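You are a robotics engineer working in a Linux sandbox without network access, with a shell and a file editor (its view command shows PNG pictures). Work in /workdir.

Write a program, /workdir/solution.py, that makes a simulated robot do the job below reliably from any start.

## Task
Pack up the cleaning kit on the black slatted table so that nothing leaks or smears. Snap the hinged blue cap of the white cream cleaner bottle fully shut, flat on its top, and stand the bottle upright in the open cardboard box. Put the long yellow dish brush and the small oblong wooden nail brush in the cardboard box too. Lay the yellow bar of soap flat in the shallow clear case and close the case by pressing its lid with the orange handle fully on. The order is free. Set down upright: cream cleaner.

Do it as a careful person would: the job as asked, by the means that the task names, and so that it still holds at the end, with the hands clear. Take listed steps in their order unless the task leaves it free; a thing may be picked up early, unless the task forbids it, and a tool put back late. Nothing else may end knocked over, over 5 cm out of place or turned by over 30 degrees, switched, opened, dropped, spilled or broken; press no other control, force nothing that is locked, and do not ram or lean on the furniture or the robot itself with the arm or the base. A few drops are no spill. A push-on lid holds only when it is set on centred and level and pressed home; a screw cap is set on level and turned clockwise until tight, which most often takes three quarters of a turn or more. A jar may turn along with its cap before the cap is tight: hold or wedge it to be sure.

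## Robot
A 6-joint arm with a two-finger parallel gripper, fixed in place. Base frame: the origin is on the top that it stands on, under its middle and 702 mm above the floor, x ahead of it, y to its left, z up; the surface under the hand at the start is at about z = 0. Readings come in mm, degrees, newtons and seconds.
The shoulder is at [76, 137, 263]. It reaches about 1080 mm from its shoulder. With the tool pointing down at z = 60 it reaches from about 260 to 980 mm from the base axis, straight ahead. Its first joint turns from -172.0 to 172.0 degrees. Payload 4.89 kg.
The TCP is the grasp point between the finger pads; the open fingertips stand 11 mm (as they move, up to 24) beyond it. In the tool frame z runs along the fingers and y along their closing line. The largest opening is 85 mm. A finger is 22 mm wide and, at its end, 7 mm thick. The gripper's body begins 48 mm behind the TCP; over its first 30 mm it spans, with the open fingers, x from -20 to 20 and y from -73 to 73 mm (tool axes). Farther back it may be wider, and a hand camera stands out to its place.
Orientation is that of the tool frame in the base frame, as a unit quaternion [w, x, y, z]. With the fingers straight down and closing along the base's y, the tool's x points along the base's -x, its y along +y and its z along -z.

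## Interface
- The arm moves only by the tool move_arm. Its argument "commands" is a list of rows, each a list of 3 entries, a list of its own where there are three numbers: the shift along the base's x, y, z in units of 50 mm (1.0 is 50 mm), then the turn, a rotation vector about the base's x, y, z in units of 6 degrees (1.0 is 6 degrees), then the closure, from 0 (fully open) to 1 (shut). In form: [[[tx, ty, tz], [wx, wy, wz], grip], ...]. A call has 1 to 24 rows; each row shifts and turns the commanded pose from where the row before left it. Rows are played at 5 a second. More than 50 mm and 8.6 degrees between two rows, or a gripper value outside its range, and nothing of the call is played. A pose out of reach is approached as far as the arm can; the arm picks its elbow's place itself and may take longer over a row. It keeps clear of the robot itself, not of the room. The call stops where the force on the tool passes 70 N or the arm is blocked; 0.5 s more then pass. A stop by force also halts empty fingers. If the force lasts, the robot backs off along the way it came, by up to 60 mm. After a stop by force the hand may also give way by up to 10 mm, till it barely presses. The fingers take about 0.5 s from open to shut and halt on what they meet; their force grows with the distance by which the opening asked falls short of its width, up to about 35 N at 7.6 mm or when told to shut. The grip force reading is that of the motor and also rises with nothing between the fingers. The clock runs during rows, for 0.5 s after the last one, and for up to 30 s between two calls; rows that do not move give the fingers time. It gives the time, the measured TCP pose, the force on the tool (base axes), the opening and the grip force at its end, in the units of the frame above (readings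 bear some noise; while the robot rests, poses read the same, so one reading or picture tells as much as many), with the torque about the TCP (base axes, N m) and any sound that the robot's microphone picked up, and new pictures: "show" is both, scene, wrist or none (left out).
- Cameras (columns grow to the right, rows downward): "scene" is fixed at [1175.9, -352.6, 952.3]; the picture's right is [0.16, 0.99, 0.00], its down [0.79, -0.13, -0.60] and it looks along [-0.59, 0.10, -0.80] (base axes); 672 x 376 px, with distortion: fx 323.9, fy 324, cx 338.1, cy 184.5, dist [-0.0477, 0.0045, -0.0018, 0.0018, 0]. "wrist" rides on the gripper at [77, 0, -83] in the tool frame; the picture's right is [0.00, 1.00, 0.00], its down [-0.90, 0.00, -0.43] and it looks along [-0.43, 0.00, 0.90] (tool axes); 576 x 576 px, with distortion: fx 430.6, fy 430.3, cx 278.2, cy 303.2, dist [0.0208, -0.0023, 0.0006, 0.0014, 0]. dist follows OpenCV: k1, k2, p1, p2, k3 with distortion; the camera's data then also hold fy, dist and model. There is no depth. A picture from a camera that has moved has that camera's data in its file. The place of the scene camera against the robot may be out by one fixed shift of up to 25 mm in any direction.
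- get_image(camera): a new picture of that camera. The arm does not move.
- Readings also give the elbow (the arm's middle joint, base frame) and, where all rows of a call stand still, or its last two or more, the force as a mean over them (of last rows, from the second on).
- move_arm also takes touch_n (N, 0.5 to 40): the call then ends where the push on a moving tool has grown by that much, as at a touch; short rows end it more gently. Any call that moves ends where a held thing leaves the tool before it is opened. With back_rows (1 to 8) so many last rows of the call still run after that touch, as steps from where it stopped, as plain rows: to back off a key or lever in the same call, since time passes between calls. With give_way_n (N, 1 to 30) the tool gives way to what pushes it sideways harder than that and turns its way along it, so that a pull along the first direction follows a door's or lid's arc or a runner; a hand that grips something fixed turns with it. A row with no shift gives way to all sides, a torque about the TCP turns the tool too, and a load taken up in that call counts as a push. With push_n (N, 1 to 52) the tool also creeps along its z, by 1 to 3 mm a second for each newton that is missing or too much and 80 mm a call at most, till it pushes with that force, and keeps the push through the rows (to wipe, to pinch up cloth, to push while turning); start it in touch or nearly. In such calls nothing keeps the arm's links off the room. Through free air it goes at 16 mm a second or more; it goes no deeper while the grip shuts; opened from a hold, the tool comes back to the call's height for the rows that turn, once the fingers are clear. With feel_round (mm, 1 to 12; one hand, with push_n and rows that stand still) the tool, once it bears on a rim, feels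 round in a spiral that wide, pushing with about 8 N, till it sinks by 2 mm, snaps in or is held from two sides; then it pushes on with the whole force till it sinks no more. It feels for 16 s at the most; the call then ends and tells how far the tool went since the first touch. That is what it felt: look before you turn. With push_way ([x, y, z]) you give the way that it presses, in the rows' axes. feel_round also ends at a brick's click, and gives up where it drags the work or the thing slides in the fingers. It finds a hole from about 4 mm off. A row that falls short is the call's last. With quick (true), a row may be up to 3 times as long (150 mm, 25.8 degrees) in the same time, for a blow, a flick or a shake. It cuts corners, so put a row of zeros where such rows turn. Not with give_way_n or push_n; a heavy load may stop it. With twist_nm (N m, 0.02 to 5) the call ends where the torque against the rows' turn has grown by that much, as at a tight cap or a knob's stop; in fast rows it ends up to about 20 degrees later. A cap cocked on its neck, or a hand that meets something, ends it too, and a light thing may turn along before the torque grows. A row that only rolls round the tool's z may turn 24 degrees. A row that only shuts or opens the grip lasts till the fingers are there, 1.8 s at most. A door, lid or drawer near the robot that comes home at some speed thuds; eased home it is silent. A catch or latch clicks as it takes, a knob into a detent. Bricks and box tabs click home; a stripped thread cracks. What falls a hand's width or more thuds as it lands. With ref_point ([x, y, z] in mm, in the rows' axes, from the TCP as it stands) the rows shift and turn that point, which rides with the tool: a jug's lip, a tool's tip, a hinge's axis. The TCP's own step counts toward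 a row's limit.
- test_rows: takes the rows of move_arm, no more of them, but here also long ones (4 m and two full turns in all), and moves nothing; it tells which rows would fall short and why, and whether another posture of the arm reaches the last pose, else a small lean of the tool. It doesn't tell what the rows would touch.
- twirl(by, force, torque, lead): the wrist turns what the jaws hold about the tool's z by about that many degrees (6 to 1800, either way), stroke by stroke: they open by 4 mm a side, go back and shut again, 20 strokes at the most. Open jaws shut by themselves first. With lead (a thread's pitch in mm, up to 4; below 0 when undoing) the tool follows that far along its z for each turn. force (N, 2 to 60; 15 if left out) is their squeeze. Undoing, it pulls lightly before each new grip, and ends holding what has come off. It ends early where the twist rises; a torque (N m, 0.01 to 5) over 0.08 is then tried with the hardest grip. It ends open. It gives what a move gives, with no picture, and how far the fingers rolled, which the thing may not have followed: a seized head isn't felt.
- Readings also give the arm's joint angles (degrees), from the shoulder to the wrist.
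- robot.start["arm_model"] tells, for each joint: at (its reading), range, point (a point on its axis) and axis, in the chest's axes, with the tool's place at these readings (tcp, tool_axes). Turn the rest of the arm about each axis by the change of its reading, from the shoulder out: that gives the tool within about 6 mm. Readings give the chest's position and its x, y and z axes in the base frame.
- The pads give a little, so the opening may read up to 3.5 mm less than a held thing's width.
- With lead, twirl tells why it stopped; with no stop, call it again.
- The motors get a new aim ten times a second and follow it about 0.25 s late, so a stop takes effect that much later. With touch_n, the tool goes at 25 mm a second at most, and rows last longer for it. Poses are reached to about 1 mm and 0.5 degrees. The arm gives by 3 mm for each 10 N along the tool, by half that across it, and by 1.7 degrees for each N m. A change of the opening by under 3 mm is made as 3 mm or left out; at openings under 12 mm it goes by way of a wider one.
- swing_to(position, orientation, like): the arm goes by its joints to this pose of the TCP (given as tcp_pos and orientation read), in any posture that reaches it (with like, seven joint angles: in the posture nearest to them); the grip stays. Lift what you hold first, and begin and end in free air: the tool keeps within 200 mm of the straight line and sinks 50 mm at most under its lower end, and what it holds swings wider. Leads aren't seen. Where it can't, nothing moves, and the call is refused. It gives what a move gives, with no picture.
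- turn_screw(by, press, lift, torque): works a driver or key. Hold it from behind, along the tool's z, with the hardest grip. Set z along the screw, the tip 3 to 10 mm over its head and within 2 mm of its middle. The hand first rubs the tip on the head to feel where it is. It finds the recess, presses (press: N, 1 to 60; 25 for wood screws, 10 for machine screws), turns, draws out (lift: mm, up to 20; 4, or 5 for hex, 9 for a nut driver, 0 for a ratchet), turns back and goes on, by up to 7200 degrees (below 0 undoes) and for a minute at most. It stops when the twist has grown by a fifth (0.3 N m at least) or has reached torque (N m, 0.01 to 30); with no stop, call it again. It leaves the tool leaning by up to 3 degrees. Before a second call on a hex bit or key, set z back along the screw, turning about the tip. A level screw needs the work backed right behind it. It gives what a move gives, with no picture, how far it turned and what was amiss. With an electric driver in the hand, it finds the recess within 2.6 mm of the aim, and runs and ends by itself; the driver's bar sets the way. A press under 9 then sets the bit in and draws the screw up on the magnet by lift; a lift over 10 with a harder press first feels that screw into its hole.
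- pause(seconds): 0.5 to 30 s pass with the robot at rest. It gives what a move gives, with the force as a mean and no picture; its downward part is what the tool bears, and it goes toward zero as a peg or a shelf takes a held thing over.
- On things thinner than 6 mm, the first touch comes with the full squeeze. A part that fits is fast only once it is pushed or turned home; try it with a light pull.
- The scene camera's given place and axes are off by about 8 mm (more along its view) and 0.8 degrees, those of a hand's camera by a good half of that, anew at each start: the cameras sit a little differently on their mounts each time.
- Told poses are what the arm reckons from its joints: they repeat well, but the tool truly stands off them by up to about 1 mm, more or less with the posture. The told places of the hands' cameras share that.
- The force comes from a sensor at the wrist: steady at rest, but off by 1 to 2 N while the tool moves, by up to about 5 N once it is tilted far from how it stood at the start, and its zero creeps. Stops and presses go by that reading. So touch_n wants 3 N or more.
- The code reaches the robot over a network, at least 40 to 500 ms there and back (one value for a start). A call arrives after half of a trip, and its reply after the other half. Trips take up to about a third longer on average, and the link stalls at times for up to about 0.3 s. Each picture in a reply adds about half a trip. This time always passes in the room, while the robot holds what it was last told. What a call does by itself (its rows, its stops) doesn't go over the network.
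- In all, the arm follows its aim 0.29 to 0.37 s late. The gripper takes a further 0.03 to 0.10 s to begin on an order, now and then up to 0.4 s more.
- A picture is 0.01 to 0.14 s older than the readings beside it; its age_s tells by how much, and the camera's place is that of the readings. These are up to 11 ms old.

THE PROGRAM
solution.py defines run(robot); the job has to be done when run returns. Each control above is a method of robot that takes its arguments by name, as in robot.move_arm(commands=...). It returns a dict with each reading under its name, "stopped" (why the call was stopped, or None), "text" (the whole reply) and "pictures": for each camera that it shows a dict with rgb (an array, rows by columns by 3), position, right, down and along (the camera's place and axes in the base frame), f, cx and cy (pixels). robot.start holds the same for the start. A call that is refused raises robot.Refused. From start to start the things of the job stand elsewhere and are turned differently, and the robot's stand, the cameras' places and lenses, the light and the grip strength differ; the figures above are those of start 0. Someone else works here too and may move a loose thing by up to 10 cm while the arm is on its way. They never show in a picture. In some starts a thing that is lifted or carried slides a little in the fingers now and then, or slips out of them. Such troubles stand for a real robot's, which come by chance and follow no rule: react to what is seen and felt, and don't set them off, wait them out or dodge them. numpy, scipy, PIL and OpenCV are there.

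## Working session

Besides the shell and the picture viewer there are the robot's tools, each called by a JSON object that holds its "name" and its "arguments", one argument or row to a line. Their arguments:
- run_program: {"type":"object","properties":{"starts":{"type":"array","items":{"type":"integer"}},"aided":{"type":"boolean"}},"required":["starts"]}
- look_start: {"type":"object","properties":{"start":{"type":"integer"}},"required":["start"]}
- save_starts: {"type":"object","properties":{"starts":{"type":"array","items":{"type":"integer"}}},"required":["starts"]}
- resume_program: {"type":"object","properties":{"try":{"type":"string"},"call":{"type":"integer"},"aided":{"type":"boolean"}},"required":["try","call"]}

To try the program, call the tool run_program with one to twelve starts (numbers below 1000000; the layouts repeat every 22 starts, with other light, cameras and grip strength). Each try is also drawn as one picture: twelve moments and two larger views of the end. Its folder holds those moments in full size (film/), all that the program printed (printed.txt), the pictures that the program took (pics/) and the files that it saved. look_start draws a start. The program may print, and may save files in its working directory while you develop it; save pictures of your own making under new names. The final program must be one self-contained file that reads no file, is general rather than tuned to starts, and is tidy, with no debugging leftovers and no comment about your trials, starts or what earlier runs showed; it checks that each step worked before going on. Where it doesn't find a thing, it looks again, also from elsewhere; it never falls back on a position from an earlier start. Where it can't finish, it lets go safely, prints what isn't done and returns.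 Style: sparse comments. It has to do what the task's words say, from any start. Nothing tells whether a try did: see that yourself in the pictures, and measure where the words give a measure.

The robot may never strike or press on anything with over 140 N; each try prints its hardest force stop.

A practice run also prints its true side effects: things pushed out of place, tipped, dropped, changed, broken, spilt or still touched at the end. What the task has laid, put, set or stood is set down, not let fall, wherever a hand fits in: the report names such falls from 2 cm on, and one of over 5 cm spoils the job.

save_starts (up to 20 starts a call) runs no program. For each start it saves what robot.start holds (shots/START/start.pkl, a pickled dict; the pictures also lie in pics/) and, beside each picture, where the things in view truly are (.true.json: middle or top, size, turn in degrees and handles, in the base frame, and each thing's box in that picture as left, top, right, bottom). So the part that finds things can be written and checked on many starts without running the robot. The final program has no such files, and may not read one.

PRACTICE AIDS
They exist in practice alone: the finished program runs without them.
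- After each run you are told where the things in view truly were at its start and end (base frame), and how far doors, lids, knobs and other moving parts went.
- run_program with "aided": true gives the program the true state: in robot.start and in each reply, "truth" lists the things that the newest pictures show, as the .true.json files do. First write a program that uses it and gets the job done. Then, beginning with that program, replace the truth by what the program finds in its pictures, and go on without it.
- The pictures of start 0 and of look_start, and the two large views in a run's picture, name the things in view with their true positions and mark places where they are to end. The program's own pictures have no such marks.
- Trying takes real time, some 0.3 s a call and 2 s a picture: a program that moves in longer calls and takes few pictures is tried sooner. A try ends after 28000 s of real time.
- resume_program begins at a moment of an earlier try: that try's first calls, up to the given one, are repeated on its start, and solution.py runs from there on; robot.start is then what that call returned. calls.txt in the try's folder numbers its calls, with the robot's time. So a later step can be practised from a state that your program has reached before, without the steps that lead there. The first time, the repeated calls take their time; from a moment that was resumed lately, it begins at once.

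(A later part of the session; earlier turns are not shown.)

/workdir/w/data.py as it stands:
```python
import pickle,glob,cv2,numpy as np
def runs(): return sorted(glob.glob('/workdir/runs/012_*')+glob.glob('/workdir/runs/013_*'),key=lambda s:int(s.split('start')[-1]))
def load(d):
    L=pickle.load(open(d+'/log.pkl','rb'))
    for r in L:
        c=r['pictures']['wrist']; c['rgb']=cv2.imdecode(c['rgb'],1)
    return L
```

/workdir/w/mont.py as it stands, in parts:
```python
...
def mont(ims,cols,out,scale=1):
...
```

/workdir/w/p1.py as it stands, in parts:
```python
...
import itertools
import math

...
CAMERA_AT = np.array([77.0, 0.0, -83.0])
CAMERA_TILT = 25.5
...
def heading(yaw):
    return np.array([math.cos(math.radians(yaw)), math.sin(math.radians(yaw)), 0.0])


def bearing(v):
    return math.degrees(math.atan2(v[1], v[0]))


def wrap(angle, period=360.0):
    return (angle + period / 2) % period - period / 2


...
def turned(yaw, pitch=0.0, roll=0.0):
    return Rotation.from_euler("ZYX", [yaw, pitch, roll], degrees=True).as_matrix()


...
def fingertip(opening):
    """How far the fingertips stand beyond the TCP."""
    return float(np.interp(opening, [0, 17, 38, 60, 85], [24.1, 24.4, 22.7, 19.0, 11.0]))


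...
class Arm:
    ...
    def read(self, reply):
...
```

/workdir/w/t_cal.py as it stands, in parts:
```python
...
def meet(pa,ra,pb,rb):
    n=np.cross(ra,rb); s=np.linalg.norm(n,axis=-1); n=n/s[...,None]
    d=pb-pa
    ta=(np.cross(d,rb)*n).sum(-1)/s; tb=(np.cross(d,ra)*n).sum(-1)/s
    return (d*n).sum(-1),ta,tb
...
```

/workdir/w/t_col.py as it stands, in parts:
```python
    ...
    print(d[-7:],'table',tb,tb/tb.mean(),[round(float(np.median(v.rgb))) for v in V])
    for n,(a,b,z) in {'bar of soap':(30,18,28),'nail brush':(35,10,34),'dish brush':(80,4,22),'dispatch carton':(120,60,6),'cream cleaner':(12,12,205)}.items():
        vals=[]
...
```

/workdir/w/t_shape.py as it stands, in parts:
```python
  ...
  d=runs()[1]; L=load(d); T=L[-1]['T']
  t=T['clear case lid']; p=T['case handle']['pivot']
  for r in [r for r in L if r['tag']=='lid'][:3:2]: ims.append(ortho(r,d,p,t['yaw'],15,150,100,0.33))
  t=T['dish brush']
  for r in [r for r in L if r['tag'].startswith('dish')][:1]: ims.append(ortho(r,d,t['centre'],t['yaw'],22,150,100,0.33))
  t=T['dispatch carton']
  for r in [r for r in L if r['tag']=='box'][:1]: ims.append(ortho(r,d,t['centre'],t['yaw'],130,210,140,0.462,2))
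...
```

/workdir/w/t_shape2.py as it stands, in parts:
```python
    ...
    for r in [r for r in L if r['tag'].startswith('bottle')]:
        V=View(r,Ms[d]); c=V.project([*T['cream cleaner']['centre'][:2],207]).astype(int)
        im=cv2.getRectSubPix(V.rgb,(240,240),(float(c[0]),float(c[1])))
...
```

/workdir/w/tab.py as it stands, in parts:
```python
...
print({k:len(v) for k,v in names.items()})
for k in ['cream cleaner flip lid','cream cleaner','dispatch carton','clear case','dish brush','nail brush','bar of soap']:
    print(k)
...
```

View /workdir/w/a.png

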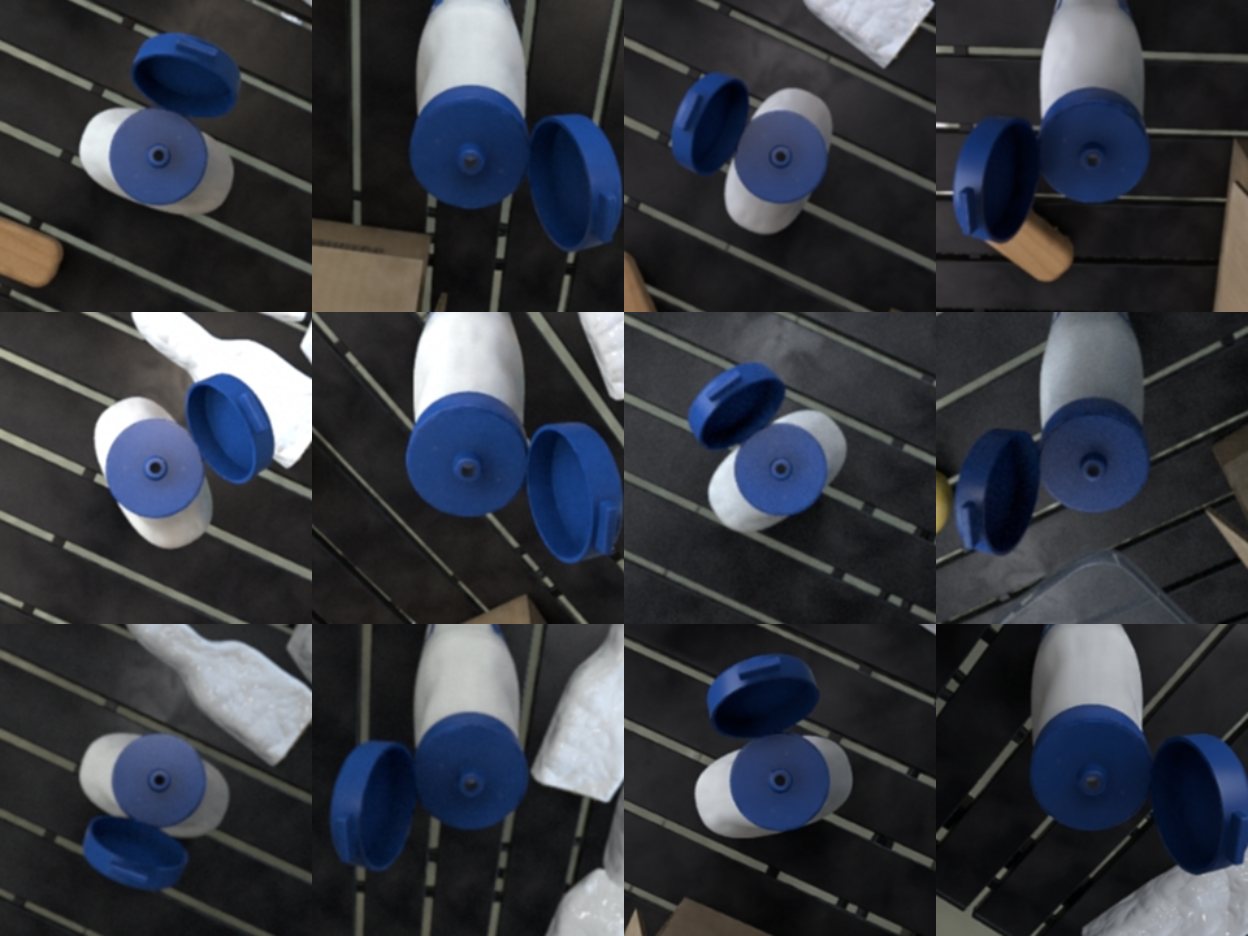

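```bash
cd /workdir/w && cat > p2.py <<'EOF'

# ---------------------------------------------------------------- camera

# hue from, hue to, least saturation, least chroma
COLOURS = dict(yellow=(40, 64, 0.3, 30), brown=(18, 42, 0.25, 7), wood=(22, 40, 0.27, 24),
               blue=(203, 245, 0.26, 16), orange=(-12, 22, 0.5, 45))


class View:
    """A wrist picture, freed of distortion, with the camera's corrected place."""

    def __init__(self, reply, eye):
        picture = reply["pictures"]["wrist"]
        self.eye = eye
        self.told_at = np.array(picture["position"], float)
        self.told_axes = Rotation.from_matrix(np.array([picture[k] for k in ("right", "down", "along")]).T).as_matrix()
        self.focal = np.array([picture["f"], picture.get("fy", picture["f"])], float)
        self.middle = np.array([picture["cx"], picture["cy"]], float)
        lens = np.array([[self.focal[0], 0, self.middle[0]], [0, self.focal[1], self.middle[1]], [0, 0, 1]])
        rgb = np.ascontiguousarray(picture["rgb"], np.uint8)
        maps = cv2.initUndistortRectifyMap(lens, np.array(picture.get("dist", np.zeros(5)), float), None, lens,
                                           rgb.shape[1::-1], cv2.CV_32FC1)
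        self.rgb = cv2.remap(rgb, *maps, cv2.INTER_CUBIC, borderMode=cv2.BORDER_REPLICATE)
        self.free = self.beside_fingers(reply["opening"])
        self.features = None
        self.update()

    def update(self):
        self.at = self.told_at + self.told_axes @ self.eye.mount[:3]
        self.axes = self.told_axes @ Rotation.from_rotvec(self.eye.mount[3:], degrees=True).as_matrix()
        self.masks = {}

    def beside_fingers(self, opening):
        free = np.ones(self.rgb.shape[:2], np.uint8)
        half, tip, tilt = opening / 2, fingertip(opening), math.radians(CAMERA_TILT)
        axes = np.array([[0, 1, 0], [-math.cos(tilt), 0, -math.sin(tilt)], [-math.sin(tilt), 0, math.cos(tilt)]]).T
        profile = ((half - 5, tip + 5), (half + 13, tip + 5), (half - 5, tip - 60), (half + 24, tip - 60))
        for side in (-1, 1):
            q = (np.array([[x, side * y, z] for x in (-16, 16) for y, z in profile]) - CAMERA_AT) @ axes
            pixels = q[:, :2] / q[:, 2:] * self.focal + self.middle
            cv2.fillConvexPoly(free, cv2.convexHull(pixels.astype(np.int32)), 0)
        return free

    def balanced(self):
        return cv2.GaussianBlur((self.rgb * self.eye.gain).astype(np.float32), (0, 0), 0.9)

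    def mask(self, colour):
        if colour not in self.masks:
            hue, saturation, value = cv2.split(cv2.cvtColor(self.balanced(), cv2.COLOR_RGB2HSV))
            if colour == "white":
                mask = (saturation < 0.16) & (value > 80)
            else:
                low, high, least, chroma = COLOURS[colour]
                mask = ((hue - low) % 360 < high - low) & (saturation > least) & (saturation * value > chroma)
            self.masks[colour] = mask.astype(np.uint8)
        return self.masks[colour]

    def project(self, points):
        q = (np.asarray(points, float) - self.at) @ self.axes
        return q[..., :2] / np.maximum(q[..., 2:], 10.0) * self.focal + self.middle

    def sight(self, pixels):
        """Lines of sight in the camera's own axes."""
        return np.column_stack([(pixels - self.middle) / self.focal, np.ones(len(pixels))])

    def silhouette(self, parts):
        """The pixels that convex parts, each given by its corners, cover."""
        canvas = np.zeros(self.free.shape, np.uint8)
        for part in parts:
            cv2.fillConvexPoly(canvas, cv2.convexHull(np.rint(self.project(part) * 16).astype(np.int32)), 1, shift=4)
        return canvas

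    def sample(self, image, points, hidden=()):
        """The image's values where a grid of points appears, and whether these are in sight."""
        pixels = self.project(points).astype(np.float32)
        free = self.free & (1 - self.silhouette(hidden))
        return (cv2.remap(image.astype(np.float32), pixels, None, cv2.INTER_LINEAR),
                cv2.remap(free.astype(np.float32), pixels, None, cv2.INTER_LINEAR) > 0.999)


def crossing(at_a, ray_a, at_b, ray_b):
    """By how much pairs of rays miss each other, and how far along each they come closest."""
    normal = np.cross(ray_a, ray_b)
    size = np.linalg.norm(normal, axis=1) + 1e-9
    normal, gap = normal / size[:, None], at_b - at_a
    return ((gap * normal).sum(1), (np.cross(gap, ray_b) * normal).sum(1) / size,
            (np.cross(gap, ray_a) * normal).sum(1) / size)


class Eye:
    """The wrist camera's colour balance and its error of mounting, both learnt from its own pictures."""

    def __init__(self):
        self.mount = np.zeros(6)
        self.gain = np.ones(3)
        self.views = []
        self.pairs = []

    def take(self, reply):
        self.views.append(View(reply, self))
        return self.views[-1]

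    def balance(self):
        pixels = np.concatenate([v.rgb[::4, ::4].reshape(-1, 3) for v in self.views]).astype(float)
        low, high = np.percentile(pixels.sum(1), [15, 50])
        table = pixels[(pixels.sum(1) >= low) & (pixels.sum(1) <= high)].mean(0)
        self.gain = 32 / np.maximum(table, 8)

    def match(self, a, b):
        if len(a.features[0]) < 2 or len(b.features[0]) < 2 or np.linalg.norm(a.at - b.at) < 60:
            return
        distance = np.sqrt(np.maximum(2 - 2 * a.features[1] @ b.features[1].T, 0))
        nearest, two = distance.argmin(1), np.partition(distance, 1, axis=1)
        sure = (two[:, 0] < 0.8 * two[:, 1]) & (distance.argmin(0)[nearest] == np.arange(len(nearest)))
        sight_a, sight_b = a.sight(a.features[0][sure, :2]), b.sight(b.features[0][nearest[sure], :2])
        miss, far_a, far_b = crossing(a.at, sight_a @ a.axes.T, b.at, sight_b @ b.axes.T)
        z = a.at[2] + far_a * (sight_a @ a.axes[2])
        doubt = np.hypot(0.4, np.hypot(far_a, far_b) / 860 * np.maximum(1, a.features[0][sure, 2] / 4))
        for k in np.flatnonzero((abs(miss) < 20 + 0.02 * far_a) & (np.minimum(far_a, far_b) > 80) & (abs(z + 260) < 540)):
            self.pairs.append((a.told_at, a.told_axes, sight_a[k], b.told_at, b.told_axes, sight_b[k], doubt[k]))

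    def calibrate(self):
        """Finds the mounting with which the rays to features seen twice meet."""
        sift = cv2.SIFT_create(nfeatures=1500, contrastThreshold=0.015, enable_precise_upscale=True)
        for k, view in enumerate(self.views):
            if view.features is None:
                grey = 255 * (cv2.cvtColor(view.rgb, cv2.COLOR_RGB2GRAY) / 255) ** 0.7
                spots, codes = sift.detectAndCompute(grey.astype(np.uint8), view.free)
                codes = np.sqrt(codes / np.maximum(codes.sum(1, keepdims=True), 1)) if spots else None
                view.features = np.array([[*s.pt, s.size] for s in spots]), codes
                for other in self.views[:k][:30]:
                    self.match(other, view)
        if len(self.pairs) > 40:
            at_a, axes_a, sight_a, at_b, axes_b, sight_b, doubt = map(np.array, zip(*self.pairs))

            def errors(mount, scale):
                turn = Rotation.from_rotvec(mount[3:], degrees=True).as_matrix()
                miss = crossing(at_a + axes_a @ mount[:3], np.einsum("nij,nj->ni", axes_a @ turn, sight_a),
                                at_b + axes_b @ mount[:3], np.einsum("nij,nj->ni", axes_b @ turn, sight_b))[0] / doubt
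                return np.append(np.sign(miss) * scale * np.sqrt(np.log1p((miss / scale) ** 2)),
                                 mount / [4, 4, 6, 0.4, 0.4, 0.4])

            for scale in (6, 3, 1.5, 1):
                self.mount = least_squares(errors, self.mount, x_scale=[1, 1, 1, 0.1, 0.1, 0.1], args=(scale,)).x
        for view in self.views:
            view.update()
EOF
cat > p3.py <<'EOF'

# ---------------------------------------------------------------- the things

BOX_INSIDE, BOX_OUTSIDE, BOX_FLOOR, BOX_TOP = (301, 181), (350, 230), 6.0, 130.0
CASE_SIZE, CASE_CORNER, CASE_FLOOR, CASE_TOP = (265, 155), 28.0, 4.0, 34.0
BOTTLE_SIZE, CAP_TOP, HINGE, FLIP_THICKNESS = (80, 46), 207.0, 19.5, 8.6
BAR, LID_TILT, PIVOT_ON_TABLE = 26.2, 4.0, 14.0
# colour, level of the outline, length, width, height
LOOSE = {"soap": ("yellow", 15, 87, 57, 30), "nail brush": ("wood", 24, 95, 36, 34),
         "dish brush": ("yellow", 20, 248, 44, 39)}


@dataclass
class Spot:
    """Where a thing is; `swing` is the angle of the cap's flip lid."""
    x: float
    y: float
    yaw: float
    z: float = 0.0
    swing: float = 0.0
    width: float = 0.0
    score: float = 0.0

    @property
    def point(self):
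        return np.array([self.x, self.y, self.z])

    def placed(self, points):
        return np.asarray(points, float) @ turned(self.yaw).T + self.point


def ring(a, b, z, n=20):
    t = np.linspace(0, 2 * np.pi, n, endpoint=False)
    return np.column_stack([a * np.cos(t), b * np.sin(t), np.full(n, z)])


def cuboid(size, bottom, top):
    return np.array([[x * size[0] / 2, y * size[1] / 2, z] for x in (-1, 1) for y in (-1, 1) for z in (bottom, top)])


def cap_parts(spot):
    """The bottle's yaw points from the hinge across the cap."""
    flip = np.vstack([ring(20, 20, 0), ring(20, 20, FLIP_THICKNESS)]) + [HINGE, 0, 0]
    flip = flip @ turned(0, -spot.swing).T + [-HINGE, 0, CAP_TOP]
    return [spot.placed(np.vstack([ring(20, 20, 188), ring(20, 20, CAP_TOP - 1)])), spot.placed(flip)]


def body_parts(spot):
    return [spot.placed(np.vstack([ring(22, 39, 5), ring(23, 40, 125), ring(20, 22, 185)]))]


def box_parts(spot):
    return [spot.placed(np.vstack([cuboid((312, 192), 0, BOX_TOP), cuboid((344, 186), 45, 45), cuboid((304, 224), 45, 45)]))]


def handle_parts(spot):
    """The lid's frame has its origin between the pivots and the handle's bar on its -y side."""
    ball = 4.8 * np.array([p for p in itertools.product((-1, 0, 1), repeat=3) if any(p)], float)
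    ball /= np.linalg.norm(ball, axis=1, keepdims=True) / 4.8
    bends = [(90, 0), (79, 0), (66, -19), (42, -BAR), (0, -BAR)]
    parts = [np.vstack([ball + [s * a[0], a[1], 0], ball + [s * b[0], b[1], 0]])
             for s in (-1, 1) for a, b in zip(bends, bends[1:])]
    parts += [cuboid((8, 18), -5, 5) + [s * 93.5, 0, 0] for s in (-1, 1)]
    return [spot.placed(part @ turned(0, 0, spot.swing).T) for part in parts]


# ---------------------------------------------------------------- finding them

def level_grid(centre, reach, z, step):
    x, y = np.meshgrid(*[c + np.arange(-reach, reach + 0.01, step) for c in centre[:2]])
    return np.dstack([x, y, np.full(x.shape, z)])


def fuse(views, image_of, grid, hidden):
    """The mean over the views on a grid, and how many of them see each cell."""
    values, seen = zip(*[v.sample(image_of(v), grid, hidden) for v in views])
    count = np.sum(seen, 0)
    return np.sum(np.array(values) * np.array(seen), 0) / np.maximum(count, 1), count


def disc(diameter):
    return cv2.getStructuringElement(cv2.MORPH_ELLIPSE, (int(diameter) | 1,) * 2)


def blobs(mask, grid, least):
    """Each patch as a spot whose yaw points to its wider end, with its length and its share of its rectangle."""
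    step = grid[0, 1, 0] - grid[0, 0, 0]
    count, labels, stats, _ = cv2.connectedComponentsWithStats(mask.astype(np.uint8))
    for k in np.flatnonzero(stats[1:, cv2.CC_STAT_AREA] * step ** 2 > least) + 1:
        points = grid[labels == k]
        yaw = bearing(np.linalg.eigh(np.cov(points[:, :2].T))[1][:, 1])
        local = points @ turned(yaw)
        low, high = np.percentile(local, [0.2, 99.8], axis=0)
        length, width = (high - low + step)[:2]
        if (local[:, 0] < low[0] + 40).sum() > (local[:, 0] > high[0] - 40).sum():
            facing = yaw + 180
        else:
            facing = yaw
        x, y, _ = turned(yaw) @ (low + high) / 2
        yield Spot(x, y, wrap(facing), width=width), length, len(points) * step ** 2 / (length * width)


def agreement(views, colour, parts, hidden=()):
    """Pixels of the silhouettes that have the colour, all their pixels, and the colour's share just outside."""
    hit = area = halo = rim = 0
    for view in views:
        free = view.free & (1 - view.silhouette(hidden))
        shape = view.silhouette(parts)
        around = (cv2.dilate(shape, disc(17)) - cv2.dilate(shape, disc(7))) & free
        hit, area = hit + np.count_nonzero(shape & free & view.mask(colour)), area + np.count_nonzero(shape & free)
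        halo, rim = halo + np.count_nonzero(around & view.mask(colour)), rim + np.count_nonzero(around)
    return hit / max(area, 1) - halo / max(rim, 1) if area > 150 else 0.0


def fit_shape(views, colour, parts_of, guesses, free, hidden=()):
    """Moves the best of the guesses until its silhouettes cover the colour; `free` maps fields to first steps."""
    layers = [cv2.GaussianBlur((2.0 * v.mask(colour).astype(np.float32) - 1) * (v.free & (1 - v.silhouette(hidden))),
                               (0, 0), 1.5) for v in views]

    def misfit(spot):
        parts = parts_of(spot)
        shapes = [v.silhouette(parts) for v in views]
        return -sum(cv2.mean(layer, shape)[0] * cv2.countNonZero(shape) for layer, shape in zip(layers, shapes))

    best, steps = min(guesses, key=misfit), np.array(list(free.values()), float)
    for scale in (1.0, 0.3):
        start = np.array([getattr(best, k) for k in free])
        simplex = np.vstack([start, start + np.diag(steps * scale)])
        found = minimize(lambda p: misfit(replace(best, **dict(zip(free, p)))), start, method="Nelder-Mead",
                         options=dict(initial_simplex=simplex, xatol=0.08, fatol=np.inf, maxfev=300)).x
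        best = replace(best, **dict(zip(free, map(float, found))))
    return replace(best, score=agreement(views, colour, parts_of(best), hidden))


def best_of(spots, least):
    return max((s for s in spots if s.score > least), key=lambda s: s.score, default=None)


def find_loose(name, views, centre, reach, hidden=()):
    colour, z, length, width, _ = LOOSE[name]
    step = 1.0 if reach < 300 else 2.0
    grid = level_grid(centre, reach, z, step)
    mask = (fuse(views, lambda v: v.mask(colour), grid, hidden)[0] > 0.45).astype(np.uint8)
    mask = cv2.morphologyEx(mask, cv2.MORPH_CLOSE, disc(6 / step))
    if name == "dish brush":
        mask &= 1 - cv2.dilate(cv2.morphologyEx(mask, cv2.MORPH_OPEN, disc(53 / step)), disc(12 / step))
    mask = cv2.morphologyEx(mask, cv2.MORPH_OPEN, disc({"soap": 34, "nail brush": 12, "dish brush": 7}[name] / step))
    fill = 0.55 if name == "dish brush" else 0.88
    return best_of([replace(s, score=1 - abs(long / length - 1) * 2 - abs(s.width / width - 1) - abs(share - fill))
                    for s, long, share in blobs(mask, grid, 1200)], 0.3)


def find_box(views, centre, reach):
    grid = level_grid(centre, reach, BOX_TOP - 2, 4.0)
    mask = (fuse(views, lambda v: v.mask("brown"), grid, ())[0] > 0.6).astype(np.uint8)
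    guesses = [s for s, _, _ in blobs(cv2.morphologyEx(mask, cv2.MORPH_CLOSE, disc(9)), grid, 20000)]
    return best_of([fit_shape(views, "brown", box_parts, [replace(g, yaw=g.yaw + d) for d in range(0, 180, 15)],
                              dict(x=15, y=15, yaw=6)) for g in guesses], 0.55)


def find_bottle(views, centre, reach, z=0.0):
    grid = level_grid(centre, reach, z + CAP_TOP - 4, 2.0)
    share, count = fuse(views, lambda v: v.mask("blue"), grid, ())
    votes = cv2.GaussianBlur(((2 * share - 1) * count).astype(np.float32), (0, 0), 5)
    peaks = (votes == cv2.dilate(votes, disc(11))) & (votes > 0.1)
    found = []
    for x, y, _ in grid[peaks][np.argsort(-votes[peaks])][:3]:
        guesses = [Spot(x, y, yaw, z, swing) for yaw in range(0, 360, 20) for swing in (60, 110, 145)] + [Spot(x, y, 0, z)]
        found.append(fit_shape(views, "blue", cap_parts, guesses, dict(x=4, y=4, yaw=12, swing=15)))
    return best_of(found, 0.55)


def find_lid(views, centre, reach, z=PIVOT_ON_TABLE):
    grid = level_grid(centre, reach, z, 2.0)
    mask = cv2.dilate((fuse(views, lambda v: v.mask("orange"), grid, ())[0] > 0.3).astype(np.uint8), disc(5))
    found = []
    for patch, length, _ in blobs(mask, grid, 1500):
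        if 130 < length < 250:
            guesses = [Spot(*(patch.point + heading(patch.yaw + d + 90) * 11 + heading(patch.yaw) * along)[:2],
                            patch.yaw + d, z, -LID_TILT) for d in (0, 180) for along in range(-40, 41, 8)]
            found.append(fit_shape(views, "orange", handle_parts, guesses, dict(x=3, y=3, yaw=2)))
    return best_of(found, 0.55)


def case_rim():
    """Points round the case's rim and their inward normals."""
    a, b = CASE_SIZE[0] / 2 - CASE_CORNER, CASE_SIZE[1] / 2 - CASE_CORNER
    quarter = [(x, b, 90) for x in np.arange(1.5, a, 3)] + [(a, y, 0) for y in np.arange(1.5, b, 3)]
    quarter += [(a, b, t) for t in np.arange(5, 90, 10)]
    points = np.array([[x, y, CASE_TOP] + CASE_CORNER * heading(t) for x, y, t in quarter])
    normals = -np.array([heading(t) for _, _, t in quarter])
    signs = [(x, y, 1) for x in (-1, 1) for y in (-1, 1)]
    return np.vstack([points * s for s in signs]), np.vstack([normals * s for s in signs])


def rim_contrast(views, layers, spot, span, hidden=()):
    """For each rim point, by how much the inside is brighter than the outside, within -1 and 1, and if it is seen."""
    points, normals = case_rim()
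    grid = spot.placed([points + span * normals, points - span * normals])
    values, seen = zip(*[v.sample(layer, grid, hidden) for v, layer in zip(views, layers)])
    values, seen = np.array(values), np.array(seen).all(1)
    contrast = np.tanh((values[:, 0] - values[:, 1]) / 14) * seen
    return contrast.sum(0) / np.maximum(seen.sum(0), 1), seen.any(0)


def find_case(views, centre, reach, hidden=()):
    """The clear case shows only as a slightly brighter and bluer patch with a sharp edge."""
    step = 2.5
    grid = level_grid(centre, reach, CASE_TOP, step)
    slopes, count = 0, 0
    layers = [np.minimum(v.balanced()[..., 2], 120) for v in views]
    for view, layer in zip(views, layers):
        values, seen = view.sample(layer, grid, hidden)
        values = cv2.GaussianBlur(cv2.morphologyEx(values, cv2.MORPH_OPEN, disc(5)), (0, 0), 0.8)
        seen = cv2.erode(seen.astype(np.uint8), disc(7))
        slope = np.dstack(np.gradient(values)[::-1])
        slopes, count = slopes + slope / (np.linalg.norm(slope, axis=2, keepdims=True) + 2) * seen[..., None], count + seen
    slopes = cv2.GaussianBlur((slopes / np.maximum(count, 1)[..., None]).astype(np.float32), (0, 0), 0.8)
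    points, normals = case_rim()
    half, guesses = int(160 / step), []
    slopes = cv2.copyMakeBorder(slopes, half, half, half, half, cv2.BORDER_CONSTANT)
    for yaw in range(0, 180, 3):
        template = np.zeros((2 * half + 1, 2 * half + 1, 2), np.float32)
        cells = np.rint(points @ turned(yaw).T / step).astype(int) + half
        np.add.at(template, (cells[:, 1], cells[:, 0]), (normals @ turned(yaw).T)[:, :2])
        _, score, _, (column, row) = cv2.minMaxLoc(cv2.matchTemplate(slopes, template, cv2.TM_CCORR))
        guesses.append(Spot(*grid[row, column, :2], yaw, score=score))
    best = max(guesses, key=lambda s: s.score)
    for span in (4.0, 2.0, 1.2):
        start = np.array([best.x, best.y, best.yaw])
        best = Spot(*minimize(lambda p: -rim_contrast(views, layers, Spot(*p), span)[0].sum(), start, method="Nelder-Mead",
                              options=dict(initial_simplex=np.vstack([start, start + np.diag([0.6, 0.6, 0.3]) * span]),
                                           xatol=0.05, fatol=np.inf)).x)
    contrast, seen = rim_contrast(views, layers, best, 2.0, hidden)
    return best_of([replace(best, score=contrast.sum() / max(seen.sum(), 0.6 * len(seen)))], 0.0)
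EOF
sed -i 's/^import math$/import math\nfrom dataclasses import dataclass, replace/' p1.py
cat > t_vis.py <<'EOF'
for f in ('p1','p2','p3'): exec(open(f+'.py').read())
from data import *; import time,sys
np.set_printoptions(precision=2,suppress=True,linewidth=200)
def err(s,c,yaw,per):
    if s is None: return '   NONE   '
    return '[%4.1f %4.1f %5.1f s%.2f]'%(s.x-c[0],s.y-c[1],wrap(s.yaw-yaw,per),s.score)
for d in runs()[int(sys.argv[1])::int(sys.argv[2])]:
    L=load(d); T=L[-1]['T']; eye=Eye(); S=[eye.take(r) for r in L if r['tag']=='s']
    t=time.time(); eye.balance(); eye.calibrate(); print(d,eye.mount,'%.1fs'%(time.time()-t))
    V=lambda tag:[[View(r,eye)] for r in L if r['tag']==tag]
    C=(620,-220); t=time.time()
    b=T['dispatch carton']; box=find_box(S,C,600); print(' box',err(box,b['centre'],b['yaw'],180),[err(find_box(v,b['centre'],300),b['centre'],b['yaw'],180) for v in V('box')],'%.1fs'%(time.time()-t)); t=time.time()
    b=T['cream cleaner']; hy=bearing(np.subtract(b['centre'],T['cream cleaner flip lid']['pivot'])); hy=b['yaw']+90+180*round((hy-b['yaw']-90)/180)
    bo=find_bottle(S,C,600); print(' cap',[(err(s,b['centre'],hy,360),s and round(s.swing)) for s in [bo]+[find_bottle(v,b['centre'],150) for v in V('bottle')+V('bottle2')]],'%.1fs'%(time.time()-t)); t=time.time()
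    b=T['clear case lid']; p=T['case handle']['pivot']; ly=bearing(np.subtract(p,T['case handle']['handles'][0]))-90; ly=b['yaw']+180*round((ly-b['yaw'])/180)
    lid=find_lid(S,C,600); print(' lid',err(lid,p,ly,360),[err(find_lid(v,p,200),p,ly,360) for v in V('lid')],'%.1fs'%(time.time()-t)); t=time.time()
    hid=box_parts(box)+body_parts(bo)+cap_parts(bo)
    for n,tn in (('soap','bar of soap'),('nail brush',)*2,('dish brush',)*2):
        b=T[tn]; per=360 if n=='dish brush' else 180
        print(' '+n,err(find_loose(n,S,C,600,hid),b['centre'],b['yaw'],per),[err(find_loose(n,v,b['centre'],250,hid),b['centre'],b['yaw'],per) for v in V(tn)+V(tn+'2')],'%.1fs'%(time.time()-t)); t=time.time()
    b=T['clear case']; hid=hid+[lid.placed(cuboid((280,175),-14,5))]
    print(' case',err(find_case(S,C,600,hid),b['centre'],b['yaw'],180),[err(find_case(v,b['centre'],280,hid),b['centre'],b['yaw'],180) for v in V('case')],'%.1fs'%(time.time()-t))
EOF
(python t_vis.py 0 2 > o0.txt 2>&1 & python t_vis.py 1 2 > o1.txt 2>&1; wait); cat o0.txt o1.txt
```

```text
/workdir/runs/012_start1 [2.1  0.4  4.82 0.41 0.36 0.17] 1.5s
 box [ 6.0  6.0   0.9 s0.86] ['[ 1.1  5.5  -0.0 s0.95]', '[ 2.0  4.4   0.3 s0.94]'] 0.4s
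 cap [('[ 0.6  1.4   0.4 s0.97]', 111), ('[ 0.7  0.5   1.1 s0.99]', 110), ('[ 0.7  1.0  -0.7 s0.99]', 112)] 0.6s
 lid [ 1.2 -0.5   0.3 s0.92] ['[ 0.7 -0.3   0.0 s0.96]', '[-0.1 -0.3  -0.1 s0.96]', '[ 0.8  0.7   0.1 s0.97]'] 0.6s
 soap [-1.1 -0.3  -0.4 s0.84] ['[ 0.0 -0.6   0.1 s0.91]', '[ 1.1 -2.7   0.2 s0.83]'] 0.2s
 nail brush [ 0.5  0.3   0.3 s0.71] ['[ 1.1  0.8   0.1 s0.82]', '[ 2.5  2.8   0.3 s0.69]'] 0.2s
 dish brush [-0.7  2.2  -3.3 s0.92] ['[ 0.6 -0.4  -0.1 s0.95]', '[10.7 -11.3  -0.2 s0.91]'] 0.2s
 case [-0.9  1.1  -0.1 s0.86] ['[-0.6 -0.2  -0.1 s0.84]', '[-1.0  0.1  -0.1 s0.83]', '[-0.4  0.7  -0.2 s0.80]'] 2.2s
/workdir/runs/013_start3 [-0.46 -0.28 -5.68 -0.24  0.03 -0.49] 1.6s
 box [-0.3 -0.5  -0.1 s0.94] ['[-2.0 -0.3  -0.4 s0.96]', '[-3.1 -1.0  -0.1 s0.97]'] 0.4s
 cap [('[-0.6 -0.3   0.5 s0.88]', 108), ('[ 0.9  0.0  -0.3 s0.96]', 111), ('[ 0.2 -0.6  -0.3 s0.92]', 109)] 0.6s
 lid [ 0.6 -0.1   0.3 s0.92] ['[ 0.2 -0.6   0.1 s0.95]', '[-0.1 -0.6   0.1 s0.95]', '[-0.1 -0.2   0.2 s0.95]'] 0.6s
 soap [-0.3 -0.1   1.6 s0.83] ['[ 0.3 -0.6  -0.2 s0.92]', '[ 1.2 -3.0  -0.3 s0.84]'] 0.3s
 nail brush [-0.0 -0.4  -0.0 s0.71] ['[ 0.3 -0.4  -0.2 s0.80]', '[ 2.3 -0.8  -0.1 s0.73]'] 0.2s
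 dish brush [ 2.0  1.4   3.2 s0.89] ['[ 0.6  0.7   0.4 s0.90]', '[ 2.4 -0.2   0.4 s0.79]'] 0.2s
 case [-0.7  1.5   0.5 s0.71] ['[ 0.4  0.2   0.6 s0.88]', '[-0.0 -0.1   0.5 s0.87]', '[-0.1  0.6   0.4 s0.88]'] 2.3s
/workdir/runs/013_start8 [ 1.65 -0.69  9.23 -0.06 -0.32  0.09] 1.4s
 box [-0.3 -1.7   0.3 s0.89] ['[-1.9 -2.0  -0.2 s0.97]', '[-2.8 -0.9  -0.3 s0.97]'] 0.6s
 cap [('[-0.4  0.0   1.0 s0.93]', 109), ('[ 0.4 -0.2   0.5 s0.97]', 108), ('[-0.6 -0.4  -0.7 s0.97]', 110)] 0.7s
 lid [-1.1  1.6   0.2 s0.87] ['[-0.6  0.7  -0.2 s0.91]', '[-0.8  0.3   0.1 s0.93]', '[-0.8  1.0   0.1 s0.95]'] 0.6s
 soap [-1.5  0.2   0.4 s0.87] ['[-0.9 -0.3  -0.2 s0.94]', '[-1.1 -4.3   0.9 s0.94]'] 0.3s
 nail brush [-1.9 -0.8   0.0 s0.75] ['[-0.8 -0.9  -0.0 s0.84]', '[-1.7 -3.0  -0.0 s0.80]'] 0.2s
 dish brush    NONE    ['[-0.2  0.1  -0.3 s0.87]', '[ 4.4 -3.7  -0.3 s0.71]'] 0.2s
 case [-2.5  1.1   0.0 s0.89] ['[-1.0  0.6   0.1 s0.89]', '[-1.3  0.0   0.2 s0.88]', '[-1.1  0.5   0.0 s0.89]'] 2.2s
/workdir/runs/013_start11 [-0.67 -5.52 -7.36  0.5  -0.5  -0.29] 1.3s
 box [ 3.0  3.8   0.0 s0.97] ['[ 1.1  0.9   0.2 s0.97]', '[ 0.8  3.4   0.3 s0.96]'] 0.5s
 cap [('[ 1.5  2.4 -151.0 s0.76]', -14), ('[ 1.4  0.9   0.2 s0.95]', 111), ('[ 1.2 -0.1   0.2 s0.90]', 110)] 0.7s
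 lid [ 0.7  0.3   0.4 s0.93] ['[ 1.1  0.5  -0.2 s0.95]', '[ 0.3 -0.3   0.2 s0.95]'] 0.6s
 soap [ 0.0  0.9  -1.5 s0.85] ['[ 0.9  1.5   0.5 s0.92]', '[ 2.9  1.7   0.1 s0.80]'] 0.3s
 nail brush [-1.4 -0.5  -0.8 s0.72] ['[ 1.5  0.0  -0.1 s0.79]', '[ 2.8 -1.2  -0.2 s0.71]'] 0.2s
 dish brush [ 1.0  1.2  -0.5 s0.79] ['[ 1.1 -0.7  -0.6 s0.91]', '[ 1.7  0.4  -0.7 s0.87]'] 0.2s
 case [-0.9  1.6   0.1 s0.77] ['[ 0.3  1.2   0.2 s0.82]', '[-16.4 10.6   0.2 s0.70]', '[-0.6  1.0   0.3 s0.80]'] 2.7s
/workdir/runs/013_start14 [-2.93  0.51 -2.08  0.06  0.31 -0.21] 1.1s
 box [-0.7  0.2  -0.3 s0.98] ['[-1.2 -0.6  -0.1 s0.99]', '[-0.8 -1.6  -0.2 s0.98]'] 0.3s
 cap [('[ 0.1  1.1  -0.7 s0.95]', 110), ('[ 0.7  1.2   0.0 s0.97]', 110), ('[-0.5  2.1   1.0 s0.97]', 111)] 0.6s
 lid [ 0.5  1.3   0.2 s0.94] ['[ 1.4 -0.0  -0.1 s0.96]', '[ 0.7 -0.5  -0.0 s0.96]'] 0.5s
 soap [ 0.2 -0.6  -0.1 s0.82] ['[ 1.1 -1.0  -0.4 s0.90]', '[ 2.7 -2.7   0.9 s0.84]'] 0.2s
 nail brush [ 0.5 -0.3   0.0 s0.64] ['[ 1.5  0.8  -0.1 s0.77]', '[ 3.9  0.3   0.2 s0.71]'] 0.2s
 dish brush [ 3.6 -1.5   3.0 s0.89] ['[ 1.7 -0.0  -0.2 s0.90]', '[ 3.2 -2.1  -0.3 s0.80]'] 0.2s
 case [-4.2  4.4  -0.2 s0.59] ['[-52.9 58.5   0.8 s0.54]', '[-12.1 13.1   0.3 s0.83]', '[-13.5 15.5   0.3 s0.76]'] 2.6s
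/workdir/runs/013_start18 [-5.41  0.75 11.14 -0.11 -0.31  0.05] 1.1s
 box [ 1.1  0.5  -0.1 s0.97] ['[-2.6  1.9   0.1 s0.89]', '[-0.8  1.6   0.2 s0.90]'] 0.3s
 cap [('[ 0.5 -0.6  -0.0 s0.96]', 112), ('[ 0.6  0.0   0.0 s0.95]', 109), ('[ 0.1 -0.2  -0.2 s0.96]', 109)] 1.0s
 lid [-0.9  0.2  -0.2 s0.90] ['[-0.0  0.2   0.2 s0.95]', '[-0.1  0.1  -0.1 s0.95]', '[-0.5  0.4   0.1 s0.95]'] 0.6s
 soap [-1.4 -1.8   1.1 s0.88] ['[-1.0 -1.4  -0.0 s0.94]', '[-1.7 -4.1   0.9 s0.90]'] 0.2s
 nail brush [-1.2 -1.8  -1.2 s0.70] ['[ 0.6 -1.4  -0.2 s0.85]', '[-0.1 -4.0  -0.2 s0.80]'] 0.2s
 dish brush    NONE    ['[-0.9 -0.1   0.1 s0.93]', '[-11.8 -12.1   0.2 s0.85]'] 0.2s
 case [-2.1 -0.3  -0.0 s0.89] ['[-0.7 -0.3   0.0 s0.92]', '[-0.8 -1.0  -0.1 s0.93]', '[-0.7 -0.1  -0.0 s0.89]'] 2.2s
/workdir/runs/013_start2 [-0.18  5.24  3.08  0.04  0.48  0.03] 1.7s
 box [ 0.3 -1.4  -0.2 s0.93] ['[-0.7 -2.0  -0.2 s0.96]', '[-2.3 -1.4  -0.1 s0.97]'] 0.3s
 cap [('[ 0.1  0.2   1.1 s0.94]', 110), ('[ 1.4  0.9  -1.4 s0.97]', 110), ('[ 0.3  1.6   0.5 s0.97]', 110)] 0.7s
 lid [ 1.0  1.4   0.1 s0.90] ['[ 1.3  0.6   0.2 s0.95]', '[ 0.3 -0.3   0.1 s0.94]', '[ 0.2  1.5   0.1 s0.96]'] 0.6s
 soap [ 0.3 -0.1   0.0 s0.85] ['[ 0.8 -0.3   0.7 s0.93]', '[ 2.3 -2.0   0.9 s0.87]'] 0.2s
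 nail brush [ 0.8 -0.8   0.5 s0.69] ['[ 0.1 -0.6  -0.5 s0.82]', '[-2.1 -2.5  -0.3 s0.79]'] 0.2s
 dish brush [ 2.2  4.1  -4.1 s0.91] ['[-0.0 -1.2  -0.3 s0.94]', '[ 1.8 -16.8  -0.4 s0.87]'] 0.2s
 case [ 0.2  1.5   0.4 s0.84] ['[ 1.6  0.5   0.4 s0.91]', '[ 1.2 -0.2   0.6 s0.87]', '[ 1.1  1.2   0.6 s0.84]'] 2.2s
/workdir/runs/013_start5 [ 3.12 -3.22  0.85 -0.07  0.1   0.32] 1.5s
 box [ 1.0 -2.6   0.5 s0.95] ['[-0.8 -1.9  -0.1 s0.98]', '[-0.4 -2.8   0.1 s0.98]'] 0.3s
 cap [('[ 0.6 -1.3   0.4 s0.96]', 108), ('[-0.1 -1.1   0.2 s0.97]', 109), ('[ 0.2 -1.0  -1.4 s0.96]', 108)] 0.7s
 lid [ 0.4 -0.2  -0.1 s0.90] ['[ 0.2 -0.7  -0.1 s0.93]', '[ 0.6 -0.4   0.1 s0.91]', '[ 0.6 -0.9   0.2 s0.93]'] 0.7s
 soap [-0.1 -2.1   0.9 s0.85] ['[ 0.8 -1.0  -0.1 s0.95]', '[ 1.8  0.5   0.5 s0.87]'] 0.3s
 nail brush [ 0.5 -1.5  -0.1 s0.71] ['[ 0.1 -1.7  -0.5 s0.83]', '[-0.6 -4.6  -0.4 s0.81]'] 0.3s
 dish brush [ 3.0  1.2   1.2 s0.90] ['[-0.1 -1.1  -0.4 s0.85]', '[ 2.5 -0.4  -0.2 s0.78]'] 0.2s
 case [-0.7 -0.6   0.1 s0.78] ['[ 0.8 -1.3   0.1 s0.75]', '[ 0.7 -1.5   0.1 s0.80]', '[ 0.4 -1.1   0.1 s0.82]'] 2.3s
/workdir/runs/013_start9 [ 4.93  0.04 -7.29  0.67  0.19  0.04] 1.4s
 box [ 7.9  3.4  -0.0 s0.84] ['[ 0.9  5.1  -0.0 s0.94]', '[ 3.1  2.4   0.2 s0.94]'] 0.3s
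 cap [('[ 0.9 -0.9  -0.1 s0.95]', 109), ('[ 1.8 -0.8  -0.7 s0.88]', 110), ('[ 1.3 -1.3  -0.6 s0.88]', 109)] 0.8s
 lid [ 0.7 -0.4   0.4 s0.86] ['[ 0.8 -0.9   0.2 s0.95]', '[ 0.8 -0.9  -0.1 s0.94]', '[ 0.4 -0.3   0.0 s0.95]'] 0.7s
 soap [ 0.2 -1.0   0.2 s0.88] ['[ 1.1 -0.9  -0.2 s0.94]', '[ 2.8 -1.9  -0.9 s0.84]'] 0.3s
 nail brush [ 0.8 -2.6  -0.6 s0.74] ['[ 1.5 -2.2   0.1 s0.83]', '[ 2.7 -2.7  -0.3 s0.74]'] 0.2s
 dish brush [ 2.2 -4.1   3.3 s0.83] ['[ 1.4 -1.4   0.4 s0.88]', '[ 1.7 -1.2   0.4 s0.82]'] 0.2s
 case [-0.3 -0.2  -0.5 s0.88] ['[ 0.6 -0.8  -0.3 s0.93]', '[ 0.3 -1.3  -0.5 s0.95]', '[ 0.2 -0.1  -0.4 s0.91]'] 2.2s
/workdir/runs/012_start13 [ 4.86  5.22  0.1   0.15 -0.17 -0.26] 1.3s
 box [ 3.5  2.8   0.1 s0.93] ['[ 0.7  2.0  -0.2 s0.98]', '[ 0.4  1.3   0.3 s0.91]'] 0.3s
 cap [('[-0.2  1.8   2.7 s0.92]', 109), ('[ 0.8 -0.1   0.7 s0.97]', 110), ('[-0.2  1.0  -0.2 s0.97]', 111)] 0.7s
 lid [ 0.8  0.5   0.4 s0.90] ['[ 0.7 -0.1   0.1 s0.95]'] 0.4s
 soap [ 0.2 -0.6  -1.3 s0.76] ['[ 0.4  1.0   0.1 s0.90]', '[ 2.1  1.7  -0.8 s0.83]'] 0.2s
 nail brush [-1.4  2.1  -0.4 s0.81] ['[-0.2 -0.8   0.6 s0.78]', '[ 0.1 -2.7   0.7 s0.75]'] 0.2s
 dish brush [ 2.9  3.9   1.2 s0.90] ['[ 1.3  1.9   0.4 s0.90]', '[ 6.7  3.2   0.5 s0.76]'] 0.2s
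 case [-1.0  1.7   0.2 s0.78] ['[ 0.1  0.6   0.2 s0.97]'] 1.4s
/workdir/runs/013_start17 [ 3.72 -1.58  4.17 -0.14  0.14 -0.02] 1.0s
 box [ 3.6  2.0   0.1 s0.95] ['[-1.0  3.7   0.4 s0.97]', '[ 0.8  2.2   0.0 s0.85]'] 0.3s
 cap [('[-1.1  0.5  -1.9 s0.95]', 110), ('[-0.5 -0.5  -1.0 s0.98]', 110), ('[-0.2  0.7  -0.8 s0.97]', 110)] 1.1s
 lid [-1.3  0.4   0.2 s0.88] ['[-0.7 -0.6   0.2 s0.90]', '[-1.5 -0.4   0.0 s0.87]', '[-0.8  0.6  -0.1 s0.94]'] 0.6s
 soap [-0.8 -0.2   0.2 s0.85] ['   NONE   ', '[ 3.4 10.7   7.6 s0.31]'] 0.2s
 nail brush [-0.9 -0.0  -1.1 s0.75] ['[ 0.7  0.4  -0.4 s0.82]', '[ 3.2 -0.6  -1.2 s0.76]'] 0.2s
 dish brush [-4.4 -1.5  -1.2 s0.88] ['[-0.5 -0.5  -0.6 s0.95]', '[14.2  6.4  -2.3 s0.80]'] 0.2s
 case [-2.7  1.4   0.1 s0.85] ['[-1.4 -0.3  -0.0 s0.88]', '[-2.0 -0.2  -0.1 s0.87]', '[-1.6  0.4   0.1 s0.87]'] 2.2s
/workdir/runs/013_start19 [ 2.46  5.37  0.53 -0.32  1.11 -0.21] 1.0s
 box [ 2.0  2.4   0.1 s0.96] ['[ 0.3  1.4   0.5 s0.99]', '[-0.1  2.3   0.3 s0.93]'] 0.3s
 cap [('[ 0.3  0.7   0.5 s0.97]', 108), ('[ 0.4 -0.1   1.0 s0.98]', 110), ('[-0.1 -0.2  -0.4 s0.97]', 110)] 1.3s
 lid [ 0.0 -1.7  -0.1 s0.93] ['[ 0.0 -0.9   0.2 s0.96]', '[-0.5 -1.3   0.1 s0.97]'] 0.6s
 soap [-1.3 -2.6  -0.2 s0.78] ['[-1.3 -1.2   0.1 s0.92]', '[-0.0 -3.3   0.0 s0.87]'] 0.3s
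 nail brush [ 0.3 -1.5  -0.3 s0.66] ['[-0.1 -1.2  -0.3 s0.81]', '[ 2.0 -1.7  -0.1 s0.74]'] 0.2s
 dish brush [ 1.8 -2.6   2.7 s0.94] ['[ 0.3 -0.6   0.0 s0.92]', '[ 4.3 -6.2   0.1 s0.73]'] 0.2s
 case [-2.0  0.4  -0.2 s0.77] ['[ 2.3  2.2   2.7 s0.51]', '[-1.5 -0.1  -0.1 s0.81]', '[ 2.0  3.7   3.2 s0.47]'] 2.2s
```

```bash
cd /workdir/w && cat > t_v2.py <<'EOF'
for f in ('p1','p2','p3'): exec(open(f+'.py').read())
from data import *; from mont import mont
ims=[]
def get(n,tag,k):
    d=[d for d in runs() if d.endswith('start%d'%n)][0]; L=load(d); r=[r for r in L if r['tag']==tag][k]
    ims.append(r['pictures']['wrist']['rgb'][...,::-1]); return r['pictures']['wrist']['rgb']
get(11,'case',1);get(14,'case',0);get(14,'case',1);get(19,'case',0)
a=get(17,'bar of soap',0);get(17,'bar of soap2',0);get(8,'s',0);get(18,'s',0)
print(a[290:320:5,265:295:5].reshape(-1,3)[::3].tolist())
mont(ims,4,'a.png',0.8)
EOF
python t_v2.py
```

```text
[[244, 244, 167], [243, 239, 170], [242, 241, 164], [244, 239, 158], [244, 242, 167], [243, 239, 155], [244, 243, 167], [245, 240, 153], [242, 242, 161], [243, 239, 151], [243, 242, 163], [244, 241, 165]]
```

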